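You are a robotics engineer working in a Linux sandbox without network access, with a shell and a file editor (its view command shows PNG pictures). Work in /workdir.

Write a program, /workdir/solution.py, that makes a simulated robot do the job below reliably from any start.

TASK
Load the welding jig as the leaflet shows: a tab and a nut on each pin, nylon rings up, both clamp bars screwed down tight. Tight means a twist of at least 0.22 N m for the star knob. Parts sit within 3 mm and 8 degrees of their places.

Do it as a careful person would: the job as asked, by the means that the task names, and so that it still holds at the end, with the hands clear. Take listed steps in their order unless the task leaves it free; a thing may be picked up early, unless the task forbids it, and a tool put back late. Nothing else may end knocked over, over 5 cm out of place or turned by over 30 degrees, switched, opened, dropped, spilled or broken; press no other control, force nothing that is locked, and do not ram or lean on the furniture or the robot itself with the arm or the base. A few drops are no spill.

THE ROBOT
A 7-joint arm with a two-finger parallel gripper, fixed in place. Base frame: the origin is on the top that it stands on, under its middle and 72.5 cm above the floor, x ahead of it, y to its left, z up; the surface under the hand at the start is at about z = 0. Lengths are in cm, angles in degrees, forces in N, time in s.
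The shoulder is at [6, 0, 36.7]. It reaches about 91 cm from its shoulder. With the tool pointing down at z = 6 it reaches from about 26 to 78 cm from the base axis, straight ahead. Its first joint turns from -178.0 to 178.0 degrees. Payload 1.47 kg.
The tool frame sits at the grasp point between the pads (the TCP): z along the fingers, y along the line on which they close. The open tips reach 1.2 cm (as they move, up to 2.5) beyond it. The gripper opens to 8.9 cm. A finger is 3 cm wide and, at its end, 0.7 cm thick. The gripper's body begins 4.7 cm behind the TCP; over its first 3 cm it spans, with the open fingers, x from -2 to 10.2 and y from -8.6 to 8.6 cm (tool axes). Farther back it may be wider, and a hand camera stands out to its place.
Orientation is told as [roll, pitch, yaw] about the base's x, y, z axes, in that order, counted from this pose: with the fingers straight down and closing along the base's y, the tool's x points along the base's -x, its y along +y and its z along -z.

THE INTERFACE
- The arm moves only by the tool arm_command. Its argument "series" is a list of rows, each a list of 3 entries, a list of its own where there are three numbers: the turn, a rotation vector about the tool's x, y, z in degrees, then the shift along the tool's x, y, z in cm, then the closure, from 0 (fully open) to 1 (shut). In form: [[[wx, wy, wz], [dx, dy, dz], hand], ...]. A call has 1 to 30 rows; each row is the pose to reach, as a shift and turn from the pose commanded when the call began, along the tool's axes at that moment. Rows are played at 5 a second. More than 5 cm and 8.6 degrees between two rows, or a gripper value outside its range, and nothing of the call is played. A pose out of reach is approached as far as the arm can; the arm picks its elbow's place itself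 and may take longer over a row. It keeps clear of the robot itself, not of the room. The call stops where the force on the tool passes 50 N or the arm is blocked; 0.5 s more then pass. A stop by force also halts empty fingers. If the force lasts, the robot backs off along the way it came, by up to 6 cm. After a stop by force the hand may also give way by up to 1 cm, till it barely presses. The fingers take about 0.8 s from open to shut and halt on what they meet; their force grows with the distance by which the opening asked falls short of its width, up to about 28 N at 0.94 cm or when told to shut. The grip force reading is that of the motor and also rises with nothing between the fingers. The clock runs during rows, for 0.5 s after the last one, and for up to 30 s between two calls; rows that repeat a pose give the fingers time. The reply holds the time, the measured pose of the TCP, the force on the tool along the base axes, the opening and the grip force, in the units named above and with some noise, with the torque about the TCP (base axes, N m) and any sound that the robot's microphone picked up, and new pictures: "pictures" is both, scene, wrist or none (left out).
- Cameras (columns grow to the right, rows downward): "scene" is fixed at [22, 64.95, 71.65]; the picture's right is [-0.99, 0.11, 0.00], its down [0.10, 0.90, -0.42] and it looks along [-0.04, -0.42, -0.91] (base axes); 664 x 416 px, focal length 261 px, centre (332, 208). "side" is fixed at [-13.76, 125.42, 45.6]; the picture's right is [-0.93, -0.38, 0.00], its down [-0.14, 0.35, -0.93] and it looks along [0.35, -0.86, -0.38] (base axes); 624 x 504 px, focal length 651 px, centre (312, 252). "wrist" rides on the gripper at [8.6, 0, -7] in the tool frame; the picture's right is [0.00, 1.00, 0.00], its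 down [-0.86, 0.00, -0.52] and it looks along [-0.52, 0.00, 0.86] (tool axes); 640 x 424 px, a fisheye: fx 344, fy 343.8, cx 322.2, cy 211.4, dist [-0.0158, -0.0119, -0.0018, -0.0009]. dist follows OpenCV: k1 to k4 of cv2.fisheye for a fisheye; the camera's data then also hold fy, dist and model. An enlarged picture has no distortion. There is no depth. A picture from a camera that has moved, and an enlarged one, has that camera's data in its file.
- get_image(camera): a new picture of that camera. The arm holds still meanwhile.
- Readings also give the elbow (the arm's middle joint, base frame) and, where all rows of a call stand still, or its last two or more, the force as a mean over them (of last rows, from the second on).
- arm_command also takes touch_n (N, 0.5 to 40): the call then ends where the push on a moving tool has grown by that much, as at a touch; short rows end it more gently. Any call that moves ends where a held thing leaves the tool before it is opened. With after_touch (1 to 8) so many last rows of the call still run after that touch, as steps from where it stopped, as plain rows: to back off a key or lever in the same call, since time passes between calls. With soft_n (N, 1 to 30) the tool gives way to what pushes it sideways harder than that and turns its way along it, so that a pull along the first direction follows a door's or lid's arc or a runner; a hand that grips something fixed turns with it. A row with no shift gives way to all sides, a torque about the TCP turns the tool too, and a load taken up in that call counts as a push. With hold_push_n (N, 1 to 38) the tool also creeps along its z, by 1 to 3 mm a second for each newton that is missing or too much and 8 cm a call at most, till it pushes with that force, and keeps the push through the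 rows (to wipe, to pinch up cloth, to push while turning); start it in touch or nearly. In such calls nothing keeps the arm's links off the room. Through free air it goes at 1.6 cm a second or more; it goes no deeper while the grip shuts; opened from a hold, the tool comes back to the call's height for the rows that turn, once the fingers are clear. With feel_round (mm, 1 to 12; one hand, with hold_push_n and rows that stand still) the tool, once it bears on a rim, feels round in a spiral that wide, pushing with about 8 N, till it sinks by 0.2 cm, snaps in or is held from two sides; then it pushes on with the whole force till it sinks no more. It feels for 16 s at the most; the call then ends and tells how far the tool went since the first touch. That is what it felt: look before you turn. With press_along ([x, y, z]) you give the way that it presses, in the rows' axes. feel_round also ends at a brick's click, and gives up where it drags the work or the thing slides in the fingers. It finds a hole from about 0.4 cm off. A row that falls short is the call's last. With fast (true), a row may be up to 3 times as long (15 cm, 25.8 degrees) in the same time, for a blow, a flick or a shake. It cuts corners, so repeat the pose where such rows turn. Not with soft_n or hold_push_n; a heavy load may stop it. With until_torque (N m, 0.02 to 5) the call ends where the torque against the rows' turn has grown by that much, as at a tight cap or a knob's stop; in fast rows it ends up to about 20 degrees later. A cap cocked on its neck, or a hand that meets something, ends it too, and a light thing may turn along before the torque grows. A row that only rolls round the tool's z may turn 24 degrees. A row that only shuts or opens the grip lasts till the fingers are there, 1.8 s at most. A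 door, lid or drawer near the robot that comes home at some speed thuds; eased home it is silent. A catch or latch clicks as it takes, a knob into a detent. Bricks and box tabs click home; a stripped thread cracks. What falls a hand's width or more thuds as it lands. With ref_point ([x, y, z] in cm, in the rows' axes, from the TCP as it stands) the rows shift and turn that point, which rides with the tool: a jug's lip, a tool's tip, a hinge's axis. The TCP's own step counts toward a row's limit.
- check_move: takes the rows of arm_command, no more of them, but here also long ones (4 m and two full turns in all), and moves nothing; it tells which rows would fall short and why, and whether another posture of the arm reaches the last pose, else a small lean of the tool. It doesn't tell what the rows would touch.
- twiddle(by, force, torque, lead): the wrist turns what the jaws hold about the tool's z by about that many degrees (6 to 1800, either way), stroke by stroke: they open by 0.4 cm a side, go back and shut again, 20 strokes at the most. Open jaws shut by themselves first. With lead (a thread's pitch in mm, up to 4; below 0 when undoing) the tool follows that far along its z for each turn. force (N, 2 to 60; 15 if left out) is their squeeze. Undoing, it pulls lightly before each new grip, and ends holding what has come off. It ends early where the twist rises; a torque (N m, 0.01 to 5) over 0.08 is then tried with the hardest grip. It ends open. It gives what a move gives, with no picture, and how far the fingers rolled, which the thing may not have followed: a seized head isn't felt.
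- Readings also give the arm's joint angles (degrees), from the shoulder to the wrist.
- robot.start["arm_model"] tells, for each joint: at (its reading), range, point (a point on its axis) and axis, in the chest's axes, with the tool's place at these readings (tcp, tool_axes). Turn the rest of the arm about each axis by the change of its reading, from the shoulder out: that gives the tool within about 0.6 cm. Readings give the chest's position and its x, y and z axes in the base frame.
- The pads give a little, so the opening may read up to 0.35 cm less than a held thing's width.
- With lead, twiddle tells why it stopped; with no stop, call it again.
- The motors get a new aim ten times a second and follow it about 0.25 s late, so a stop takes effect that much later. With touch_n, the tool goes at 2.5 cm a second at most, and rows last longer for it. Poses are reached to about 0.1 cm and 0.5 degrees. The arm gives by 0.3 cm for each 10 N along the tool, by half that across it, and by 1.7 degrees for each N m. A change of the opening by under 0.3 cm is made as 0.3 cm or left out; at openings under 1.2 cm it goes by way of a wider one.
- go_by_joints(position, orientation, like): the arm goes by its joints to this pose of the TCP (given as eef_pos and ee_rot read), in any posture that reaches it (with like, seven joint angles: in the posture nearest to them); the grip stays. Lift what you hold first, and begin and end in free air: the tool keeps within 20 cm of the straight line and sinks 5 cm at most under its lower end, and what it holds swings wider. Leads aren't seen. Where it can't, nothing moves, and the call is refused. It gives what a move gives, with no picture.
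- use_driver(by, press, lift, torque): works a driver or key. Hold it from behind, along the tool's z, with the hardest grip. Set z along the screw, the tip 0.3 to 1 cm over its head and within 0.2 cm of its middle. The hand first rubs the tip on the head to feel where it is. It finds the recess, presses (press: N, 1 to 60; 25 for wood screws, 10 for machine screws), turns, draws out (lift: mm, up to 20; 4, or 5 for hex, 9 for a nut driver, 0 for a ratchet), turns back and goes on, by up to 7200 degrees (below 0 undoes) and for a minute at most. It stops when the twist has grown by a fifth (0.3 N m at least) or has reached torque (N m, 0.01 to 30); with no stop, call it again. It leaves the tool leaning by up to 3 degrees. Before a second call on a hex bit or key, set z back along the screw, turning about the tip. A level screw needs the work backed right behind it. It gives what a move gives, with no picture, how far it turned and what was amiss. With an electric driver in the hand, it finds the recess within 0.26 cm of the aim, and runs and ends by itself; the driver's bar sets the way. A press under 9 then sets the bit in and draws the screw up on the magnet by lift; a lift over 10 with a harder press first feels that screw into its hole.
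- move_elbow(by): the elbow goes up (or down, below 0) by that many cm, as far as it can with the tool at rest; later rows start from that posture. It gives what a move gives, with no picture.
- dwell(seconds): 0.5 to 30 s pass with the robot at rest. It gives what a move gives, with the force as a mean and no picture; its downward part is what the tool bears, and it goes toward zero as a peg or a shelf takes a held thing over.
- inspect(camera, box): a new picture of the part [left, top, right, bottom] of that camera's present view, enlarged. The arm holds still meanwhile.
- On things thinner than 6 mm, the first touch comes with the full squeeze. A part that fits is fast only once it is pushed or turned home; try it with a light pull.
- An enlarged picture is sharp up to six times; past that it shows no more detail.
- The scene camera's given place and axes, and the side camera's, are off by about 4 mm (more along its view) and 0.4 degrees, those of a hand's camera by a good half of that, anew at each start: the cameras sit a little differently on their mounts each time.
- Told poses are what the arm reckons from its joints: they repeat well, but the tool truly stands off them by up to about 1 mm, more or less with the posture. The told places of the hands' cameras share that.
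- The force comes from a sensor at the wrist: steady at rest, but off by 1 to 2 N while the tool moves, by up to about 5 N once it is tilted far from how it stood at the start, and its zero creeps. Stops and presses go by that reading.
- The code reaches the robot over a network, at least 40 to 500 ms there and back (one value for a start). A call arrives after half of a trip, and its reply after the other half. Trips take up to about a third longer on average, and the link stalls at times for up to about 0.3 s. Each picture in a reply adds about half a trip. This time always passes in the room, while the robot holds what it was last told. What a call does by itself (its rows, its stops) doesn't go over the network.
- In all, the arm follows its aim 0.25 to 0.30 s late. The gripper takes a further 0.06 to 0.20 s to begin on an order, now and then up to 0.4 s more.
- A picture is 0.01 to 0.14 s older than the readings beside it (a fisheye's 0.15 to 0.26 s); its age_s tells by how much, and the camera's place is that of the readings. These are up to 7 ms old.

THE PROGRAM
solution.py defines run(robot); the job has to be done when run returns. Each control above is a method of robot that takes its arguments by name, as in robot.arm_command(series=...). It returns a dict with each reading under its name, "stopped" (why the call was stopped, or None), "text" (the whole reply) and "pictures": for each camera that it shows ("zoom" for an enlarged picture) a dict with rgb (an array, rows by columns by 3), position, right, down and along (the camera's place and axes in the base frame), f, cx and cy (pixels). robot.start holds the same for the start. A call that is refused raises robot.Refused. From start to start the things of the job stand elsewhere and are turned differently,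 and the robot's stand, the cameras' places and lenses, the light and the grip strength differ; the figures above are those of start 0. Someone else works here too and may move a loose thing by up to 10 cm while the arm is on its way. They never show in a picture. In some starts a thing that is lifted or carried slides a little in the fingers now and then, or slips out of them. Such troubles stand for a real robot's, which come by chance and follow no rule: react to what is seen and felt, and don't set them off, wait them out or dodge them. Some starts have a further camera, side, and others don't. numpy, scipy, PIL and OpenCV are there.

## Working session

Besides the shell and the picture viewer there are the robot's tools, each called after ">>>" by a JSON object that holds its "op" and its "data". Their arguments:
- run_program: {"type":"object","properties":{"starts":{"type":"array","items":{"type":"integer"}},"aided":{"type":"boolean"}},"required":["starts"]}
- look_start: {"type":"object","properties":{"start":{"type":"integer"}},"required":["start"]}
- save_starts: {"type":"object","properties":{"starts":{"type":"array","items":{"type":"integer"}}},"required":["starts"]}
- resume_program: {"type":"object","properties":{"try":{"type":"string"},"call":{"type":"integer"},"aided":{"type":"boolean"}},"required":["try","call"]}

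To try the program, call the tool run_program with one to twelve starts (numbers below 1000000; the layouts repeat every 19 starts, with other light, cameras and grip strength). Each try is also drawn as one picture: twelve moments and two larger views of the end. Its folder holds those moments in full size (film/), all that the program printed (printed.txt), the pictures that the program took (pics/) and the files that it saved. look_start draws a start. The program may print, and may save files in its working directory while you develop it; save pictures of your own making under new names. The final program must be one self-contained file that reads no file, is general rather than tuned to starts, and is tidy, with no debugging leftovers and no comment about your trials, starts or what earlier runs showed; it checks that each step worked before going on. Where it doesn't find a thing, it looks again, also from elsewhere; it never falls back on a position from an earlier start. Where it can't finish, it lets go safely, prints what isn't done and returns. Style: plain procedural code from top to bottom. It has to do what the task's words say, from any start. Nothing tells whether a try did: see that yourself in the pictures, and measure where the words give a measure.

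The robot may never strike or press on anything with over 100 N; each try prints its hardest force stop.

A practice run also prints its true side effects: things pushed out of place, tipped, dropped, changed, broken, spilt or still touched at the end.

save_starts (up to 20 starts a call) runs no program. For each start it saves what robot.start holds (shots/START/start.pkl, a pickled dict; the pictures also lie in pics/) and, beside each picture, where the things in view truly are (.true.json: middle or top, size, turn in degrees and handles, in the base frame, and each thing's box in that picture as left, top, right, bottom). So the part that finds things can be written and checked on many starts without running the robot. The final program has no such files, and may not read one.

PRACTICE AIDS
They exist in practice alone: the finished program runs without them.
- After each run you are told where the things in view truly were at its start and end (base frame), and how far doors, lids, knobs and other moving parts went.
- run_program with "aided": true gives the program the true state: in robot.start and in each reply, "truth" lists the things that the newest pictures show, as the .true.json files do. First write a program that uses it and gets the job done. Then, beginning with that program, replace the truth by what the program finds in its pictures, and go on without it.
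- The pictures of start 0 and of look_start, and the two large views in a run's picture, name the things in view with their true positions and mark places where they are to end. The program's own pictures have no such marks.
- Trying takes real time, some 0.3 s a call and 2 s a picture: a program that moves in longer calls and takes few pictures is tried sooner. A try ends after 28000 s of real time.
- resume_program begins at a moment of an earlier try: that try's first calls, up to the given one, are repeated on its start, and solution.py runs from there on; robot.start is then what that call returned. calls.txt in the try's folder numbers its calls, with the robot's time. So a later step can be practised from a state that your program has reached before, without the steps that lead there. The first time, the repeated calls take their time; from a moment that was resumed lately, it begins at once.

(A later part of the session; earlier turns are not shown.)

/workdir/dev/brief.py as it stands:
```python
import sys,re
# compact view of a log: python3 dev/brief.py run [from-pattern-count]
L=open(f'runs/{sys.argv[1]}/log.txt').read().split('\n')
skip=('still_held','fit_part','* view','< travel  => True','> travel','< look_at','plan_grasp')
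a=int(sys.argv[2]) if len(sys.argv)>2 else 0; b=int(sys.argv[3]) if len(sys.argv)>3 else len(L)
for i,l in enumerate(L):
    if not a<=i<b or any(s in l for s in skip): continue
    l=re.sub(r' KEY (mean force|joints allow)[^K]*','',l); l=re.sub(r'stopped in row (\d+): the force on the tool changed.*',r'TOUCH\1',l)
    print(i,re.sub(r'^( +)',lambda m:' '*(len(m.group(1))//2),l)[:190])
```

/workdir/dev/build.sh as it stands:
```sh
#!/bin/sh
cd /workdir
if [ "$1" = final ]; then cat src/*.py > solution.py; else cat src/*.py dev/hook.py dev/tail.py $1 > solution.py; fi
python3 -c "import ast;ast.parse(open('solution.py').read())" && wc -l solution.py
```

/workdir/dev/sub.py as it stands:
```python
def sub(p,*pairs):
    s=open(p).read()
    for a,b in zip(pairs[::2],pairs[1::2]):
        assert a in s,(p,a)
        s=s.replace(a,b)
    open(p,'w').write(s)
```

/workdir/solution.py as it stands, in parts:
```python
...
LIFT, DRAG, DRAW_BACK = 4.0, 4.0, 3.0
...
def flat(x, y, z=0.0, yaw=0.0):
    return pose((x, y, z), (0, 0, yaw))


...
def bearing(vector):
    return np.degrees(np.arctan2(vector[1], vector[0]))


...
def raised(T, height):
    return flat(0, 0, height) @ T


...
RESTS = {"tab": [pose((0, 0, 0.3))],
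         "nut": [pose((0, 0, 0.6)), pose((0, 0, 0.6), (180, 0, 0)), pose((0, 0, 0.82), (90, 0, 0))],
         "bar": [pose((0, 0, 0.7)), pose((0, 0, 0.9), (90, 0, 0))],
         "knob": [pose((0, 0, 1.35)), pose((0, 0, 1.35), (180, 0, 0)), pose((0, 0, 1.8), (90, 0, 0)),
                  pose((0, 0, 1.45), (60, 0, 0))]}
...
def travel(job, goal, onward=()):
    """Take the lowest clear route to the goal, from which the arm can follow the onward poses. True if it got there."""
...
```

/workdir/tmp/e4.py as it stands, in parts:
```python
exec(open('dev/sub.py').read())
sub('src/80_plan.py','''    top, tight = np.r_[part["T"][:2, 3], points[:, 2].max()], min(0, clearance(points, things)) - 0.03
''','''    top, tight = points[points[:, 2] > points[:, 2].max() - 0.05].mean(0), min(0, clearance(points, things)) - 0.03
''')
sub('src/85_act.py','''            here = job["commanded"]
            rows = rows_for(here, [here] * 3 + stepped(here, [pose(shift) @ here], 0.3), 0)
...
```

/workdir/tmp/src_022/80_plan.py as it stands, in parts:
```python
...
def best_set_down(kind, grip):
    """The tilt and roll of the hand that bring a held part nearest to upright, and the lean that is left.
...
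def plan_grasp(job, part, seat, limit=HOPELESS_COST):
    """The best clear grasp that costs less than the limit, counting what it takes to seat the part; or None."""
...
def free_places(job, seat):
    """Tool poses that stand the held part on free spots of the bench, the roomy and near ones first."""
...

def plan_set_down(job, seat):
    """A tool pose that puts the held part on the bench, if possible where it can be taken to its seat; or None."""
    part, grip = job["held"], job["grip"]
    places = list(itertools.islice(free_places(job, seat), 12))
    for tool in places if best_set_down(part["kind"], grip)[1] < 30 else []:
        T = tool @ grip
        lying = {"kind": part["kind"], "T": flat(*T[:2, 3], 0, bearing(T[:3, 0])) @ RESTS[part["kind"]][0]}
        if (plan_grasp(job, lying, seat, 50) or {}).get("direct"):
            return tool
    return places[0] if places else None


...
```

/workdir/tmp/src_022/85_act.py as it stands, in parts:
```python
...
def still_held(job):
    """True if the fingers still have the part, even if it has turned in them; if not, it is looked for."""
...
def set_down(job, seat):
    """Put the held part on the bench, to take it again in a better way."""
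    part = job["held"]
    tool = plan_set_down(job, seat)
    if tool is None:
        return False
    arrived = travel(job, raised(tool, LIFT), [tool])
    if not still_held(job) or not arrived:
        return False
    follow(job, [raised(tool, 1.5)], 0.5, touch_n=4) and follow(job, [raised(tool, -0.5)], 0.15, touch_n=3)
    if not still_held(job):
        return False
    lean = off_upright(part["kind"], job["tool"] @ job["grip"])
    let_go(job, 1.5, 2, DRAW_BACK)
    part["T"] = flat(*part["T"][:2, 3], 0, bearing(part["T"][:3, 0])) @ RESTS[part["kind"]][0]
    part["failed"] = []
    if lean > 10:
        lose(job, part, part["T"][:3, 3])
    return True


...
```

```bash
cd /workdir; python3 dev/brief.py 021_start0 439 535 | cut -c1-230; sed -n '456,521p' runs/021_start0/log.txt | cut -c1-200 | head -70
```

```text
439 > pick <knob [8.34 48.80 1.32 | az 14.3 lean 0.0]> [26.62 52.48 6.85 | az -89.9 lean 0.0]
442   . t475 [10.38 50.48 8.19 | az 39.6 lean 28.1] w3.39 F [-0.3, -0.4, 0.1] M [0.05, -0.02, 0.02] J [29, 73, 65, 92, -44, 75, 65]  g0
446  - look_again <knob [8.34 48.80 1.32 | az 14.3 lean 0.0]> => True 
448  . t497 [10.37 50.47 8.20 | az 39.6 lean 28.1] w3.39 F [-0.2, -0.4, 0.0] M [0.06, 0.0, 0.01] J [29, 73, 65, 92, -44, 75, 65]  g0
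449  . t499 [9.51 49.71 6.24 | az 39.6 lean 28.1] w3.39 F [0.0, -0.3, 0.0] M [0.04, 0.0, 0.02] J [29, 74, 64, 94, -45, 72, 66]  g0
450  . t501 [8.69 49.16 4.18 | az 39.1 lean 28.1] w3.39 F [-0.1, -0.3, 0.0] M [0.05, 0.0, 0.02] J [29, 75, 63, 95, -47, 70, 68]  g0
451  . t502 [8.71 49.15 4.20 | az 39.1 lean 28.1] w1.79 F [0.0, -0.1, 0.7] M [0.06, 0.02, 0.01] J [29, 75, 63, 95, -47, 70, 68]  g28
452  . t506 [10.38 50.50 8.28 | az 39.1 lean 28.1] w1.79 F [-0.1, -0.3, -0.1] M [0.04, -0.01, 0.01] J [29, 72, 65, 92, -44, 75, 66]  g27
454 < pick  => True (39.7s)
455 > set_down [26.62 52.48 6.85 | az -89.9 lean 0.0]
456  - plan_set_down [26.62 52.48 6.85 | az -89.9 lean 0.0] => [11.69 48.61 2.55 | az 83.3 lean 60.0] 
458   ! check 17 would fall short: row 13, 14, 15, 16, 17 (row 13: joint 5 at its end (1 is at the shoulder); short by 0.3 cm and 3.0 degrees; another posture of the arm reaches the last pose)
459   ! check 17 would fall short: row 13, 14, 15, 16, 17 (row 13: joint 5 at its end (1 is at the shoulder); short by 0.3 cm and 3.0 degrees; another posture of the arm reaches the last pose)
460   ! check 17 would fall short: row 13, 14, 15, 16, 17 (row 13: joint 5 at its end (1 is at the shoulder); short by 0.3 cm and 3.0 degrees; another posture of the arm reaches the last pose)
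461   ! check 17 would fall short: row 13, 14, 15, 16, 17 (row 13: joint 5 at its end (1 is at the shoulder); short by 0.2 cm and 3.0 degrees; another posture of the arm reaches the last pose)
462   ! check 17 would fall short: row 13, 14, 15, 16, 17 (row 13: joint 5 at its end (1 is at the shoulder); short by 0.2 cm and 3.0 degrees; another posture of the arm reaches the last pose)
463   ! check 17 would fall short: row 13, 14, 15, 16, 17 (row 13: joint 5 at its end (1 is at the shoulder); short by 0.2 cm and 3.0 degrees; another posture of the arm reaches the last pose)
464   ! check 17 would fall short: row 14, 15, 16, 17 (row 14: joint 5 at its end (1 is at the shoulder); short by 2.3 cm and 2.0 degrees; another posture of the arm reaches the last pose)
465   ! check 17 would fall short: row 14, 15, 16, 17 (row 14: joint 5 at its end (1 is at the shoulder); short by 2.3 cm and 2.0 degrees; another posture of the arm reaches the last pose)
466   ! check 17 would fall short: row 14, 15, 16, 17 (row 14: joint 5 at its end (1 is at the shoulder); short by 2.3 cm and 2.0 degrees; another posture of the arm reaches the last pose)
467   ! check 18 would fall short: row 15, 16, 17, 18 (row 15: the arm would meet the robot's body; short by 1.8 cm and 0.0 degrees; another posture of the arm reaches the last pose)
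468   ! check 18 would fall short: row 15, 16, 17, 18 (row 15: the arm would meet the robot's body; short by 1.8 cm and 0.0 degrees; another posture of the arm reaches the last pose)
469   ! check 18 would fall short: row 15, 16, 17, 18 (row 15: the arm would meet the robot's body; short by 1.8 cm and 0.0 degrees; another posture of the arm reaches the last pose)
470   ! check 20 would fall short: row 17, 18, 19, 20 (row 17: the arm would meet the robot's body; short by 1.9 cm and 0.0 degrees; another posture of the arm reaches the last pose)
471   ! check 20 would fall short: row 17, 18, 19, 20 (row 17: the arm would meet the robot's body; short by 1.9 cm and 0.0 degrees; another posture of the arm reaches the last pose)
472   ! check 20 would fall short: row 17, 18, 19, 20 (row 17: the arm would meet the robot's body; short by 1.9 cm and 0.0 degrees; another posture of the arm reaches the last pose)
473   ! check 22 would fall short: row 19, 20, 21, 22 (row 19: the arm would meet the robot's body; short by 1.8 cm and 0.0 degrees; another posture of the arm reaches the last pose)
474   ! check 22 would fall short: row 19, 20, 21, 22 (row 19: the arm would meet the robot's body; short by 1.8 cm and 0.0 degrees; another posture of the arm reaches the last pose)
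475   ! check 22 would fall short: row 19, 20, 21, 22 (row 19: the arm would meet the robot's body; short by 1.8 cm and 0.0 degrees; another posture of the arm reaches the last pose)
476   ! check 24 would fall short: row 20, 21, 22, 23, 24 (row 20: joint 5 at its end (1 is at the shoulder); short by 1.5 cm and 0.0 degrees; another posture of the arm reaches the last pose)
477   ! check 24 would fall short: row 20, 21, 22, 23, 24 (row 20: joint 5 at its end (1 is at the shoulder); short by 1.5 cm and 0.0 degrees; another posture of the arm reaches the last pose)
478   ! check 24 would fall short: row 20, 21, 22, 23, 24 (row 20: joint 5 at its end (1 is at the shoulder); short by 1.5 cm and 0.0 degrees; another posture of the arm reaches the last pose)
479   ! check 28 would fall short: row 24, 25, 26, 27, 28 (row 24: joint 5 at its end (1 is at the shoulder); short by 1.5 cm and 0.0 degrees; another posture of the arm reaches the last pose)
480   ! check 28 would fall short: row 24, 25, 26, 27, 28 (row 24: joint 5 at its end (1 is at the shoulder); short by 1.5 cm and 0.0 degrees; another posture of the arm reaches the last pose)
481   ! check 28 would fall short: row 24, 25, 26, 27, 28 (row 24: joint 5 at its end (1 is at the shoulder); short by 1.5 cm and 0.0 degrees; another posture of the arm reaches the last pose)
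482   ! check 18 would fall short: row 16, 17, 18 (row 16: the arm would meet the robot's body; short by 1.7 cm and 0.0 degrees; another posture of the arm reaches the last pose)
483   ! check 18 would fall short: row 16, 17, 18 (row 16: the arm would meet the robot's body; short by 1.7 cm and 0.0 degrees; another posture of the arm reaches the last pose)
484   ! check 18 would fall short: row 16, 17, 18 (row 16: the arm would meet the robot's body; short by 1.7 cm and 0.0 degrees; another posture of the arm reaches the last pose)
485   > straighten_arm 
486    . t521 [6.96 44.35 35.99 | az 75.3 lean 7.8] w1.79 F [-0.1, -0.7, -0.3] M [0.09, -0.01, 0.0] J [12, 50, 103, 106, -42, 94, 48]  g28
487    . t523 [5.88 42.02 35.99 | az 89.8 lean 0.1] w1.79 F [-0.1, -0.4, -0.1] M [0.04, -0.01, 0.0] J [3, 54, 113, 118, -48, 90, 40]  g28
488    . t525 [1.64 37.10 21.84 | az 98.1 lean 26.0] w1.79 F [-0.1, -0.8, -0.2] M [0.09, 0.02, 0.04] J [33, 30, 74, 120, -30, 81, 25]  g28
489    . t527 [4.97 37.86 23.11 | az 91.6 lean 26.1] w1.79 F [-0.2, -0.4, -0.3] M [0.04, -0.01, 0.03] J [60, 11, 38, 121, -16, 75, 13]  g28
490    . t528 [6.00 42.05 35.97 | az 90.0 lean 0.1] w1.79 F [-0.2, -0.6, 0.2] M [0.08, -0.01, 0.0] J [86, -10, 2, 122, 0, 67, 0]  g28
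491   < straighten_arm  => True 
492   ! check 14 would fall short: row 10, 11, 12, 13, 14 (row 10: the arm would meet the robot's body; short by 0.7 cm and 1.0 degrees; another posture of the arm reaches the last pose)
493   ! check 14 would fall short: row 10, 11, 12, 13, 14 (row 10: the arm would meet the robot's body; short by 0.9 cm and 2.0 degrees; another posture of the arm reaches the last pose)
494   ! check 14 would fall short: row 10, 11, 12, 13, 14 (row 10: the arm would meet the robot's body; short by 0.7 cm and 1.0 degrees; another posture of the arm reaches the last pose)
495   ! check 14 would fall short: row 10, 11, 12, 13, 14 (row 10: the arm would meet the robot's body; short by 0.6 cm and 1.0 degrees; another posture of the arm reaches the last pose)
496   ! check 14 would fall short: row 10, 11, 12, 13, 14 (row 10: the arm would meet the robot's body; short by 0.6 cm and 1.0 degrees; another posture of the arm reaches the last pose)
497   ! check 14 would fall short: row 10, 11, 12, 13, 14 (row 10: the arm would meet the robot's body; short by 0.6 cm and 1.0 degrees; another posture of the arm reaches the last pose)
498   ! check 14 would fall short: row 11, 12, 13, 14 (row 11: the arm would meet the robot's body; short by 1.4 cm and 0.0 degrees; another posture of the arm reaches the last pose)
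499   ! check 14 would fall short: row 11, 12, 13, 14 (row 11: the arm would meet the robot's body; short by 1.5 cm and 0.0 degrees; another posture of the arm reaches the last pose)
500   ! check 14 would fall short: row 11, 12, 13, 14 (row 11: the arm would meet the robot's body; short by 1.4 cm and 0.0 degrees; another posture of the arm reaches the last pose)
501   ! check 15 would fall short: row 12, 13, 14, 15 (row 12: the arm would meet the robot's body; short by 1.5 cm and 0.0 degrees; another posture of the arm reaches the last pose)
502   ! check 15 would fall short: row 12, 13, 14, 15 (row 12: the arm would meet the robot's body; short by 1.4 cm and 0.0 degrees; another posture of the arm reaches the last pose)
503   ! check 15 would fall short: row 12, 13, 14, 15 (row 12: the arm would meet the robot's body; short by 1.5 cm and 0.0 degrees; another posture of the arm reaches the last pose)
504   ! check 16 would fall short: row 13, 14, 15, 16 (row 13: the arm would meet the robot's body; short by 1.3 cm and 0.0 degrees; another posture of the arm reaches the last pose)
505   ! check 16 would fall short: row 13, 14, 15, 16 (row 13: the arm would meet the robot's body; short by 1.3 cm and 0.0 degrees; another posture of the arm reaches the last pose)
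506   ! check 16 would fall short: row 13, 14, 15, 16 (row 13: the arm would meet the robot's body; short by 1.3 cm and 0.0 degrees; another posture of the arm reaches the last pose)
507   ! check 17 would fall short: row 14, 15, 16, 17 (row 14: the arm would meet the robot's body; short by 1.3 cm and 0.0 degrees; another posture of the arm reaches the last pose)
508   ! check 17 would fall short: row 14, 15, 16, 17 (row 14: the arm would meet the robot's body; short by 1.3 cm and 0.0 degrees; another posture of the arm reaches the last pose)
509   ! check 17 would fall short: row 14, 15, 16, 17 (row 14: the arm would meet the robot's body; short by 1.5 cm and 0.0 degrees; another posture of the arm reaches the last pose)
510   ! check 18 would fall short: row 15, 16, 17, 18 (row 15: the arm would meet the robot's body; short by 1.3 cm and 0.0 degrees; another posture of the arm reaches the last pose)
511   ! check 18 would fall short: row 15, 16, 17, 18 (row 15: the arm would meet the robot's body; short by 1.3 cm and 0.0 degrees; another posture of the arm reaches the last pose)
512   ! check 18 would fall short: row 15, 16, 17, 18 (row 15: the arm would meet the robot's body; short by 1.3 cm and 0.0 degrees; another posture of the arm reaches the last pose)
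513   ! check 20 would fall short: row 17, 18, 19, 20 (row 17: the arm would meet the robot's body; short by 1.3 cm and 0.0 degrees; another posture of the arm reaches the last pose)
514   ! check 20 would fall short: row 17, 18, 19, 20 (row 17: the arm would meet the robot's body; short by 1.4 cm and 0.0 degrees; another posture of the arm reaches the last pose)
515   ! check 20 would fall short: row 17, 18, 19, 20 (row 17: the arm would meet the robot's body; short by 1.3 cm and 0.0 degrees; another posture of the arm reaches the last pose)
516   ! check 23 would fall short: row 20, 21, 22, 23 (row 20: the arm would meet the robot's body; short by 1.4 cm and 0.0 degrees; another posture of the arm reaches the last pose)
517   ! check 23 would fall short: row 20, 21, 22, 23 (row 20: the arm would meet the robot's body; short by 1.4 cm and 0.0 degrees; another posture of the arm reaches the last pose)
518   ! check 23 would fall short: row 20, 21, 22, 23 (row 20: the arm would meet the robot's body; short by 1.4 cm and 0.0 degrees; another posture of the arm reaches the last pose)
519  < travel  => False (1.2s)
521 < set_down  => False (1.4s)
522 > pick <knob [8.30 48.76 1.32 | az 14.1 lean 0.0]> [26.62 52.48 6.85 | az -89.9 lean 0.0]
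525   . t557 [7.85 51.36 8.15 | az 99.3 lean 27.9] w3.39 F [-0.3, -0.4, 0.0] M [0.05, -0.01, 0.04] J [88, 50, 2, 83, -6, 74, -6]  g0 KEY heard: thud, thud
529  - look_again <knob [8.30 48.76 1.32 | az 14.1 lean 0.0]> => False 
530  > lose <knob [8.30 48.76 1.32 | az 14.1 lean 0.0]> [ 8.3  48.76  1.32]
531   . t560 [7.86 51.39 11.17 | az 99.3 lean 27.9] w4.19 F [-0.2, -0.6, -0.3] M [0.05, 0.01, 0.03] J [87, 47, 2, 83, -6, 77, -6]  g0
532   > seek_part knob [ 8.3  48.76  0.  ]
533    > search_spot knob [ 8.3  48.76  0.  ] 4 0
534     > look_at [ 8.3  48.76  2.  ] 18.80 10 [  0  20 -20] slanted=True
> set_down [26.62 52.48 6.85 | az -89.9 lean 0.0]
  - plan_set_down [26.62 52.48 6.85 | az -89.9 lean 0.0] => [11.69 48.61 2.55 | az 83.3 lean 60.0] 
  > travel [11.69 48.61 6.55 | az 83.3 lean 60.0] ([11.69 48.61 2.55 | az 83.3 lean 60.0])
    ! check 17 would fall short: row 13, 14, 15, 16, 17 (row 13: joint 5 at its end (1 is at the shoulder); short by 0.3 cm and 3.0 degrees; another posture of the arm reaches the last pose)
    ! check 17 would fall short: row 13, 14, 15, 16, 17 (row 13: joint 5 at its end (1 is at the shoulder); short by 0.3 cm and 3.0 degrees; another posture of the arm reaches the last pose)
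    ! check 17 would fall short: row 13, 14, 15, 16, 17 (row 13: joint 5 at its end (1 is at the shoulder); short by 0.3 cm and 3.0 degrees; another posture of the arm reaches the last pose)
    ! check 17 would fall short: row 13, 14, 15, 16, 17 (row 13: joint 5 at its end (1 is at the shoulder); short by 0.2 cm and 3.0 degrees; another posture of the arm reaches the last pose)
    ! check 17 would fall short: row 13, 14, 15, 16, 17 (row 13: joint 5 at its end (1 is at the shoulder); short by 0.2 cm and 3.0 degrees; another posture of the arm reaches the last pose)
    ! check 17 would fall short: row 13, 14, 15, 16, 17 (row 13: joint 5 at its end (1 is at the shoulder); short by 0.2 cm and 3.0 degrees; another posture of the arm reaches the last pose)
    ! check 17 would fall short: row 14, 15, 16, 17 (row 14: joint 5 at its end (1 is at the shoulder); short by 2.3 cm and 2.0 degrees; another posture of the arm reaches the last pose)
    ! check 17 would fall short: row 14, 15, 16, 17 (row 14: joint 5 at its end (1 is at the shoulder); short by 2.3 cm and 2.0 degrees; another posture of the arm reaches the last pose)
    ! check 17 would fall short: row 14, 15, 16, 17 (row 14: joint 5 at its end (1 is at the shoulder); short by 2.3 cm and 2.0 degrees; another posture of the arm reaches the last pose)
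    ! check 18 would fall short: row 15, 16, 17, 18 (row 15: the arm would meet the robot's body; short by 1.8 cm and 0.0 degrees; another posture of the arm reaches the last pose)
    ! check 18 would fall short: row 15, 16, 17, 18 (row 15: the arm would meet the robot's body; short by 1.8 cm and 0.0 degrees; another posture of the arm reaches the last pose)
    ! check 18 would fall short: row 15, 16, 17, 18 (row 15: the arm would meet the robot's body; short by 1.8 cm and 0.0 degrees; another posture of the arm reaches the last pose)
    ! check 20 would fall short: row 17, 18, 19, 20 (row 17: the arm would meet the robot's body; short by 1.9 cm and 0.0 degrees; another posture of the arm reaches the last pose)
    ! check 20 would fall short: row 17, 18, 19, 20 (row 17: the arm would meet the robot's body; short by 1.9 cm and 0.0 degrees; another posture of the arm reaches the last pose)
    ! check 20 would fall short: row 17, 18, 19, 20 (row 17: the arm would meet the robot's body; short by 1.9 cm and 0.0 degrees; another posture of the arm reaches the last pose)
    ! check 22 would fall short: row 19, 20, 21, 22 (row 19: the arm would meet the robot's body; short by 1.8 cm and 0.0 degrees; another posture of the arm reaches the last pose)
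    ! check 22 would fall short: row 19, 20, 21, 22 (row 19: the arm would meet the robot's body; short by 1.8 cm and 0.0 degrees; another posture of the arm reaches the last pose)
    ! check 22 would fall short: row 19, 20, 21, 22 (row 19: the arm would meet the robot's body; short by 1.8 cm and 0.0 degrees; another posture of the arm reaches the last pose)
    ! check 24 would fall short: row 20, 21, 22, 23, 24 (row 20: joint 5 at its end (1 is at the shoulder); short by 1.5 cm and 0.0 degrees; another posture of the arm reaches the last pose)
    ! check 24 would fall short: row 20, 21, 22, 23, 24 (row 20: joint 5 at its end (1 is at the shoulder); short by 1.5 cm and 0.0 degrees; another posture of the arm reaches the last pose)
    ! check 24 would fall short: row 20, 21, 22, 23, 24 (row 20: joint 5 at its end (1 is at the shoulder); short by 1.5 cm and 0.0 degrees; another posture of the arm reaches the last pose)
    ! check 28 would fall short: row 24, 25, 26, 27, 28 (row 24: joint 5 at its end (1 is at the shoulder); short by 1.5 cm and 0.0 degrees; another posture of the arm reaches the last pose)
    ! check 28 would fall short: row 24, 25, 26, 27, 28 (row 24: joint 5 at its end (1 is at the shoulder); short by 1.5 cm and 0.0 degrees; another posture of the arm reaches the last pose)
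    ! check 28 would fall short: row 24, 25, 26, 27, 28 (row 24: joint 5 at its end (1 is at the shoulder); short by 1.5 cm and 0.0 degrees; another posture of the arm reaches the last pose)
    ! check 18 would fall short: row 16, 17, 18 (row 16: the arm would meet the robot's body; short by 1.7 cm and 0.0 degrees; another posture of the arm reaches the last pose)
    ! check 18 would fall short: row 16, 17, 18 (row 16: the arm would meet the robot's body; short by 1.7 cm and 0.0 degrees; another posture of the arm reaches the last pose)
    ! check 18 would fall short: row 16, 17, 18 (row 16: the arm would meet the robot's body; short by 1.7 cm and 0.0 degrees; another posture of the arm reaches the last pose)
    > straighten_arm 
      . t521 [6.96 44.35 35.99 | az 75.3 lean 7.8] w1.79 F [-0.1, -0.7, -0.3] M [0.09, -0.01, 0.0] J [12, 50, 103, 106, -42, 94, 48]  g28
      . t523 [5.88 42.02 35.99 | az 89.8 lean 0.1] w1.79 F [-0.1, -0.4, -0.1] M [0.04, -0.01, 0.0] J [3, 54, 113, 118, -48, 90, 40]  g28
      . t525 [1.64 37.10 21.84 | az 98.1 lean 26.0] w1.79 F [-0.1, -0.8, -0.2] M [0.09, 0.02, 0.04] J [33, 30, 74, 120, -30, 81, 25]  g28
      . t527 [4.97 37.86 23.11 | az 91.6 lean 26.1] w1.79 F [-0.2, -0.4, -0.3] M [0.04, -0.01, 0.03] J [60, 11, 38, 121, -16, 75, 13]  g28
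      . t528 [6.00 42.05 35.97 | az 90.0 lean 0.1] w1.79 F [-0.2, -0.6, 0.2] M [0.08, -0.01, 0.0] J [86, -10, 2, 122, 0, 67, 0]  g28
    < straighten_arm  => True 
    ! check 14 would fall short: row 10, 11, 12, 13, 14 (row 10: the arm would meet the robot's body; short by 0.7 cm and 1.0 degrees; another posture of the arm reaches the last pose)
    ! check 14 would fall short: row 10, 11, 12, 13, 14 (row 10: the arm would meet the robot's body; short by 0.9 cm and 2.0 degrees; another posture of the arm reaches the last pose)
    ! check 14 would fall short: row 10, 11, 12, 13, 14 (row 10: the arm would meet the robot's body; short by 0.7 cm and 1.0 degrees; another posture of the arm reaches the last pose)
    ! check 14 would fall short: row 10, 11, 12, 13, 14 (row 10: the arm would meet the robot's body; short by 0.6 cm and 1.0 degrees; another posture of the arm reaches the last pose)
    ! check 14 would fall short: row 10, 11, 12, 13, 14 (row 10: the arm would meet the robot's body; short by 0.6 cm and 1.0 degrees; another posture of the arm reaches the last pose)
    ! check 14 would fall short: row 10, 11, 12, 13, 14 (row 10: the arm would meet the robot's body; short by 0.6 cm and 1.0 degrees; another posture of the arm reaches the last pose)
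    ! check 14 would fall short: row 11, 12, 13, 14 (row 11: the arm would meet the robot's body; short by 1.4 cm and 0.0 degrees; another posture of the arm reaches the last pose)
    ! check 14 would fall short: row 11, 12, 13, 14 (row 11: the arm would meet the robot's body; short by 1.5 cm and 0.0 degrees; another posture of the arm reaches the last pose)
    ! check 14 would fall short: row 11, 12, 13, 14 (row 11: the arm would meet the robot's body; short by 1.4 cm and 0.0 degrees; another posture of the arm reaches the last pose)
    ! check 15 would fall short: row 12, 13, 14, 15 (row 12: the arm would meet the robot's body; short by 1.5 cm and 0.0 degrees; another posture of the arm reaches the last pose)
    ! check 15 would fall short: row 12, 13, 14, 15 (row 12: the arm would meet the robot's body; short by 1.4 cm and 0.0 degrees; another posture of the arm reaches the last pose)
    ! check 15 would fall short: row 12, 13, 14, 15 (row 12: the arm would meet the robot's body; short by 1.5 cm and 0.0 degrees; another posture of the arm reaches the last pose)
    ! check 16 would fall short: row 13, 14, 15, 16 (row 13: the arm would meet the robot's body; short by 1.3 cm and 0.0 degrees; another posture of the arm reaches the last pose)
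    ! check 16 would fall short: row 13, 14, 15, 16 (row 13: the arm would meet the robot's body; short by 1.3 cm and 0.0 degrees; another posture of the arm reaches the last pose)
    ! check 16 would fall short: row 13, 14, 15, 16 (row 13: the arm would meet the robot's body; short by 1.3 cm and 0.0 degrees; another posture of the arm reaches the last pose)
    ! check 17 would fall short: row 14, 15, 16, 17 (row 14: the arm would meet the robot's body; short by 1.3 cm and 0.0 degrees; another posture of the arm reaches the last pose)
    ! check 17 would fall short: row 14, 15, 16, 17 (row 14: the arm would meet the robot's body; short by 1.3 cm and 0.0 degrees; another posture of the arm reaches the last pose)
    ! check 17 would fall short: row 14, 15, 16, 17 (row 14: the arm would meet the robot's body; short by 1.5 cm and 0.0 degrees; another posture of the arm reaches the last pose)
    ! check 18 would fall short: row 15, 16, 17, 18 (row 15: the arm would meet the robot's body; short by 1.3 cm and 0.0 degrees; another posture of the arm reaches the last pose)
    ! check 18 would fall short: row 15, 16, 17, 18 (row 15: the arm would meet the robot's body; short by 1.3 cm and 0.0 degrees; another posture of the arm reaches the last pose)
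    ! check 18 would fall short: row 15, 16, 17, 18 (row 15: the arm would meet the robot's body; short by 1.3 cm and 0.0 degrees; another posture of the arm reaches the last pose)
    ! check 20 would fall short: row 17, 18, 19, 20 (row 17: the arm would meet the robot's body; short by 1.3 cm and 0.0 degrees; another posture of the arm reaches the last pose)
    ! check 20 would fall short: row 17, 18, 19, 20 (row 17: the arm would meet the robot's body; short by 1.4 cm and 0.0 degrees; another posture of the arm reaches the last pose)
    ! check 20 would fall short: row 17, 18, 19, 20 (row 17: the arm would meet the robot's body; short by 1.3 cm and 0.0 degrees; another posture of the arm reaches the last pose)
    ! check 23 would fall short: row 20, 21, 22, 23 (row 20: the arm would meet the robot's body; short by 1.4 cm and 0.0 degrees; another posture of the arm reaches the last pose)
    ! check 23 would fall short: row 20, 21, 22, 23 (row 20: the arm would meet the robot's body; short by 1.4 cm and 0.0 degrees; another posture of the arm reaches the last pose)
    ! check 23 would fall short: row 20, 21, 22, 23 (row 20: the arm would meet the robot's body; short by 1.4 cm and 0.0 degrees; another posture of the arm reaches the last pose)
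  < travel  => False (1.2s)
  - still_held  => True 
```

```bash
cd /workdir; python3 - <<'E'
exec(open('dev/sub.py').read())
sub('src/80_plan.py','''def plan_set_down(job, seat):
    """A tool pose that puts the held part on the bench, if possible where it can be taken to its seat; or None."""
    part, grip = job["held"], job["grip"]
    places = list(itertools.islice(free_places(job, seat), 12))
    for tool in places if best_set_down(part["kind"], grip)[1] < 30 else []:
        T = tool @ grip
        lying = {"kind": part["kind"], "T": flat(*T[:2, 3], 0, bearing(T[:3, 0])) @ RESTS[part["kind"]][0]}
        if (plan_grasp(job, lying, seat, 50) or {}).get("direct"):
            return tool
    return places[0] if places else None
''','''def set_down_places(job, seat):
    """Tool poses that put the held part on the bench, first those from which it can be taken to its seat."""
    part, grip = job["held"], job["grip"]
    places = list(itertools.islice(free_places(job, seat), 16))
    for tool in places if best_set_down(part["kind"], grip)[1] < 30 else []:
        T = tool @ grip
        lying = {"kind": part["kind"], "T": flat(*T[:2, 3], 0, bearing(T[:3, 0])) @ RESTS[part["kind"]][0]}
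        if (plan_grasp(job, lying, seat, 50) or {}).get("direct"):
            yield tool
    yield from places
''')
sub('src/85_act.py','''    tool = plan_set_down(job, seat)
    if tool is None:
        return False
    arrived = travel(job, raised(tool, LIFT), [tool])
    if not still_held(job) or not arrived:
        return False
''','''    for tool in set_down_places(job, seat):
        arrived = travel(job, raised(tool, LIFT), [tool])
        if not still_held(job):
            return False
        if arrived:
            break
    else:
        return False
''')
E
cat runs/021_start14/printed.txt;  python3 dev/brief.py 021_start14 | grep -E '^[0-9]+ {1,2}[<>-]|heard' | grep -v -E 'look_at|look_again' | cut -c1-170 | tail -60; tail -60 runs/021_start14/solution.py
```

```text
bar [55.37 40.95  0.9 ] 90
bar [36.34 35.43  0.7 ] 0
bar [64.09  5.53  0.9 ] 90
bar [51.29 11.16  0.7 ] 0
knob [25.63 39.86  1.34] 0
drag [29.77 13.96  0.6 ] [29.14 10.44  0.6 ]
Not done: the tab at -12.5 cm along the jig isn't in place.
clock 604.0 views 73
1 > find_jig 
9 < find_jig  => True 
10 > find_leaflet 
17  - fit_leaflet view2 [35.69 24.56 0.00 | az -0.2 lean 0.0] => ([34.41 45.50 0.19 | az -8.8 lean 0.0], 0.77) (1.2s)
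18 < find_leaflet  => True (1.2s)
19 > calibrate 
51 < calibrate  => True 
52 > survey 
110  - place_board ([13.54 23.47 2.30 | az 86.6 lean 0.0], [13.97 32.67 2.30 | az 90.2 lean 0.0], [5.97 33.05 2.30 | az 84.3 lean 0.0], [5.53 23.92 2.30 | az 89.2 lean 0.
111  - find_cartons (view7, view16, view19) [36.10 24.54 0.00 | az -0.0 lean 0.0] ([13.54 23.47 2.30 | az 86.6 lean 0.0], [13.97 32.67 2.30 | az 90.2 lean 0.0], [5.97 33.
112 < survey  => True (7.6s)
113 > pick <bar [60.83 30.96 0.70 | az 4.2 lean 0.0]> [27.60 26.60 4.10 | az -0.0 lean 0.0]
128 < pick  => True 
133 > lose <bar [60.75 30.92 0.70 | az 4.3 lean 0.0]> [60.02 31.57  7.67]
135  > seek_part bar [60.02 31.57  0.  ]
202  < seek_part  => True (22.2s)
203 < lose  => None (22.2s)
204 > pick <bar [55.37 40.95 0.90 | az 25.6 lean 90.0]> [27.60 26.60 4.10 | az -0.0 lean 0.0]
247 < pick  => True (50.3s)
248 > set_down [27.60 26.60 4.10 | az -0.0 lean 0.0]
249  - plan_set_down [27.60 26.60 4.10 | az -0.0 lean 0.0] => [31.14 38.54 6.09 | az 98.3 lean 45.0] 
259  > lose <bar [33.56 37.01 0.70 | az 58.1 lean 0.0]> [33.56 37.01  0.7 ]
307  < lose  => None (6.8s)
308 < set_down  => True (7.2s)
309 > pick <bar [74.62 11.93 0.70 | az 31.6 lean 0.0]> [27.60 26.60 4.10 | az -0.0 lean 0.0]
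324 < pick  => True 
329 > lose <bar [74.56 11.87 0.70 | az 31.7 lean 0.0]> [61.77 14.96  7.6 ]
331  > seek_part bar [61.77 14.96  0.  ]
398  < seek_part  => True (24.9s)
399 < lose  => None (24.9s)
400 > pick <bar [64.09 5.53 0.90 | az 19.3 lean 90.0]> [27.60 26.60 4.10 | az -0.0 lean 0.0]
415 < pick  => True (2.0s)
416 > set_down [27.60 26.60 4.10 | az -0.0 lean 0.0]
417  - plan_set_down [27.60 26.60 4.10 | az -0.0 lean 0.0] => [51.48 10.51 3.27 | az 14.9 lean 45.0] 
427  > lose <bar [51.12 12.00 0.70 | az 14.8 lean 0.0]> [51.12 12.    0.7 ]
475  < lose  => None (6.7s)
476 < set_down  => True (6.9s)
477 > pick <knob [47.96 35.93 1.35 | az 40.7 lean 0.0]> [27.60 26.60 6.85 | az -0.0 lean 0.0]
492 < pick  => True 
498 > lose <knob [47.95 35.89 1.35 | az 41.2 lean 0.0]> [24.36 40.42  6.8 ]
500  > seek_part knob [24.36 40.42  0.  ]
545  < seek_part  => True (5.4s)
546 < lose  => None (5.4s)
547 > dislodge <nut [29.77 13.96 0.60 | az -10.8 lean 0.0]>
548  - plan_drag <nut [29.77 13.96 0.60 | az -10.8 lean 0.0]> => ([29.77 13.96 3.63 | az 30.4 lean 0.0], [-0.69 -3.94  0.  ]) 
555  > lose <nut [29.77 13.96 0.60 | az -10.8 lean 0.0]> [29.21 10.15  0.79]
603  < lose  => None (10.6s)
604 < dislodge  => None (10.7s)
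        t = _tm.process_time() - t
        log('<' if enter else '-', name, '' if enter else args, '=>', _s(r), '(%.1fs)' % t if t > 1 else '')
        return r
    globals()[name] = g
_KNOWN = {'stops so far', 'mean force', "joints allow a turn about the tool's z of", 'clock','eef_pos','ee_rot','ft_force','torque','width','gripper_force','joint angles','elbow','chest position','chest axes','stopped','text','pictures','truth','arm_model'}
_take = take_reading
def take_reading(job, reply, planned=None):
    r = _take(job, reply, planned); _D['job'] = job
    log('.', 't%.0f' % reply['clock'], _p(job['tool']), 'w%.2f' % reply['width'], 'F', reply['ft_force'], 'M', reply['torque'], 'J', [int(j) for j in reply['joint angles']], reply.get('stopped') or '',
        'g%.0f' % reply['gripper_force'], *['KEY %s: %s' % (k, str(v)[:100]) for k, v in reply.items() if k not in _KNOWN])
    return r
_photo = photograph
def photograph(job, *a, **k):
    v = _photo(job, *a, **k); _D['n'] += 1; v['id'] = _D['n']
    _pk.dump({k: x for k, x in v.items() if k != 'rgb'} | {'png': cv2.imencode('.jpg', v['rgb'][..., ::-1], [cv2.IMWRITE_JPEG_QUALITY, 97])[1], 'tool': job['tool'], 'width': job['width'], 'jig': job['jig']}, open('v%03d.pkl' % v['id'], 'wb'))
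    log('* view%d' % v['id'], 'f%.0f' % v['f'][0])
    return v

class _Spy:
    def __init__(self, robot): self.r = robot
    def __getattr__(self, n):
        f = getattr(self.r, n)
        if n != 'check_move': return f
        def g(**k):
            try: r = f(**k)
            except self.r.Refused as e:
                log('! check refused', str(e)[:200]); raise
            if 'fall short' in r['text']: log('! check', len(k['series']), r['text'][:260].replace('\n', ' '))
            return r
        return g
for _n in ('find_jig','survey','calibrate','straighten_arm','fill','pick','put_on_seat','set_down','tighten','lower_on_seat','home_in','lose','seek_part','search_spot','travel','look_at','find_leaflet','dislodge','screw_down'): _trace(_n,True)
for _n in ('locate','plan_grasp','look_again','check_grip','jig_correction','check_seated','plan_set_down','find_cartons','plan_drag','place_board','fit_leaflet','fit_part','still_held'): _trace(_n)
_run = run
def run(robot):
    try: _run(_Spy(robot))
    finally:
        j = _D.get('job')
        if j:
            _pk.dump({k: v for k, v in j.items() if k not in ('robot', 'reply', 'lens')}, open('job.pkl', 'wb'))
            print('clock', j['reply']['clock'], 'views', _D['n'])
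_cg = check_grip
def check_grip(job):
    g = job['grip']; r = _cg(job); d = inverse(g) @ job['grip']; log('  grip change', (job['grip'] - g)[:3, 3], g[:3, :3] @ turn_of(d)); return r
def fill(job,kind,seat):
    for k,roll,tilt in (('bar',80,0),('bar',-80,0),('knob',60,0),('nut',0,0)):
        seat=job['jig']@flat(*((-4.5,0) if k=='nut' else (-8.5,STUD_Y)),SEAT_HEIGHT[k],0)
        part=[p for p in job['parts'] if p['kind']==k][0]
        if k=='nut':
            b=part['T'][:3,3].copy(); dislodge(job,part); print('drag',b,job['parts'][-1]['T'][:3,3]); continue
        if not pick(job,part,seat): print('no pick'); continue
        T=next(free_places(job,seat)); p=(T@job['grip'])[:3,3]
        tool=hand_pose((p[0],p[1],8.0),bearing(p-SHOULDER),tilt,roll)
        if not travel(job,tool): tool=hand_pose((p[0],p[1],9.5),bearing(p-SHOULDER),tilt,roll); print(travel(job,tool))
        where=(job['tool']@job['grip'])[:3,3]; set_opening(job,7); lose(job,part,where)
        for i in range(4):
            part=job['parts'][-1]; print(k,part['T'][:3,3],round(lean_of(part['T'])))
            if off_upright(k,part['T'])<10: break
            if k=='knob' and i==0: dislodge(job,part); continue
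            if pick(job,part,seat): set_down(job,seat)
    return None
```

View /workdir/runs/021_start14/film.png

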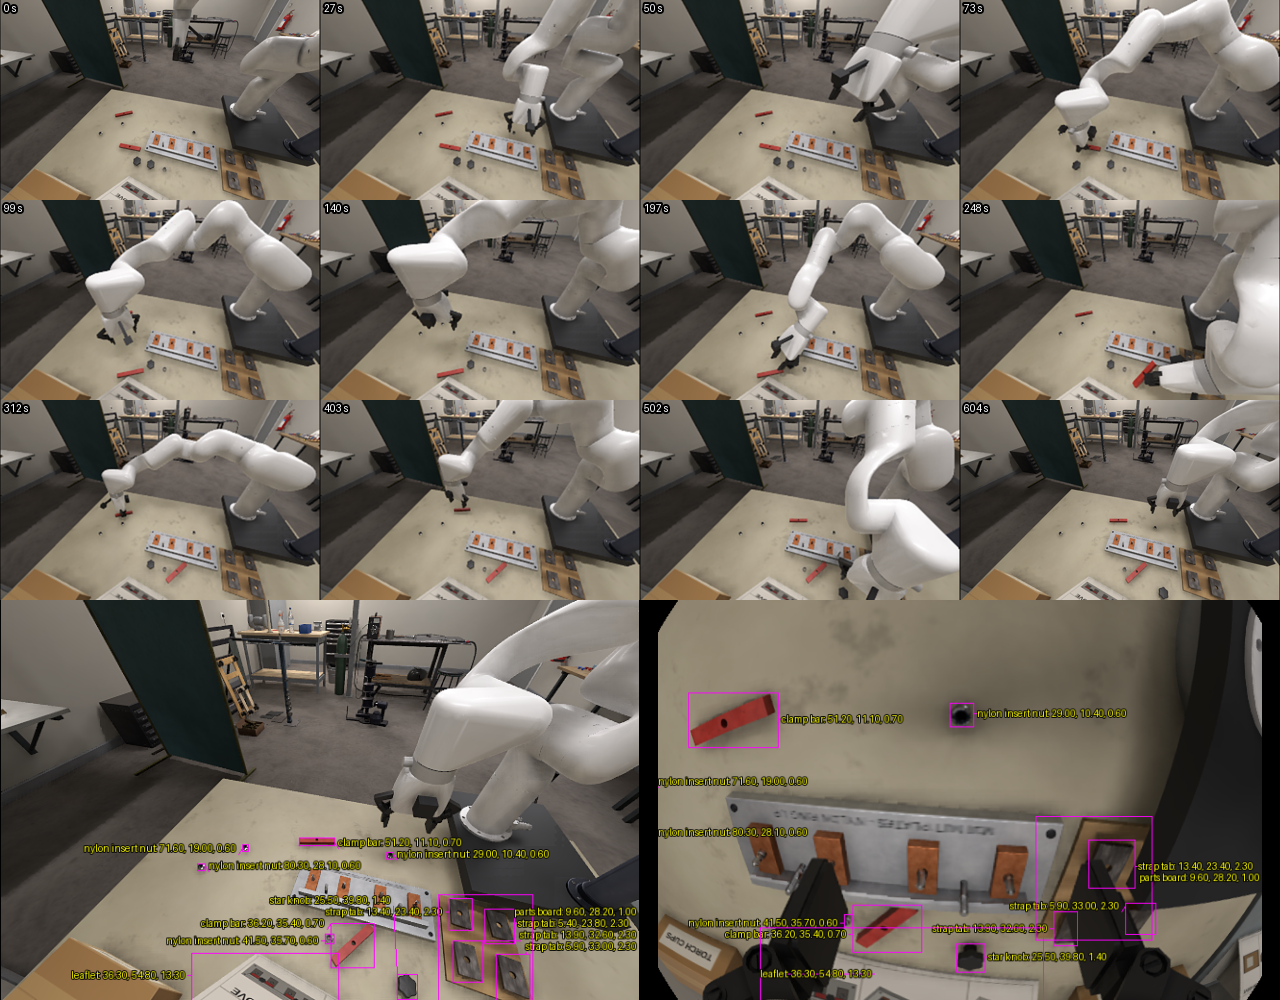

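```bash
cd /workdir; sed -i "s/'plan_set_down',//" dev/tail.py; dev/build.sh final; grep -n "plan_set_down" solution.py; python3 -c "import solution"
```

```text
1730 solution.py
```

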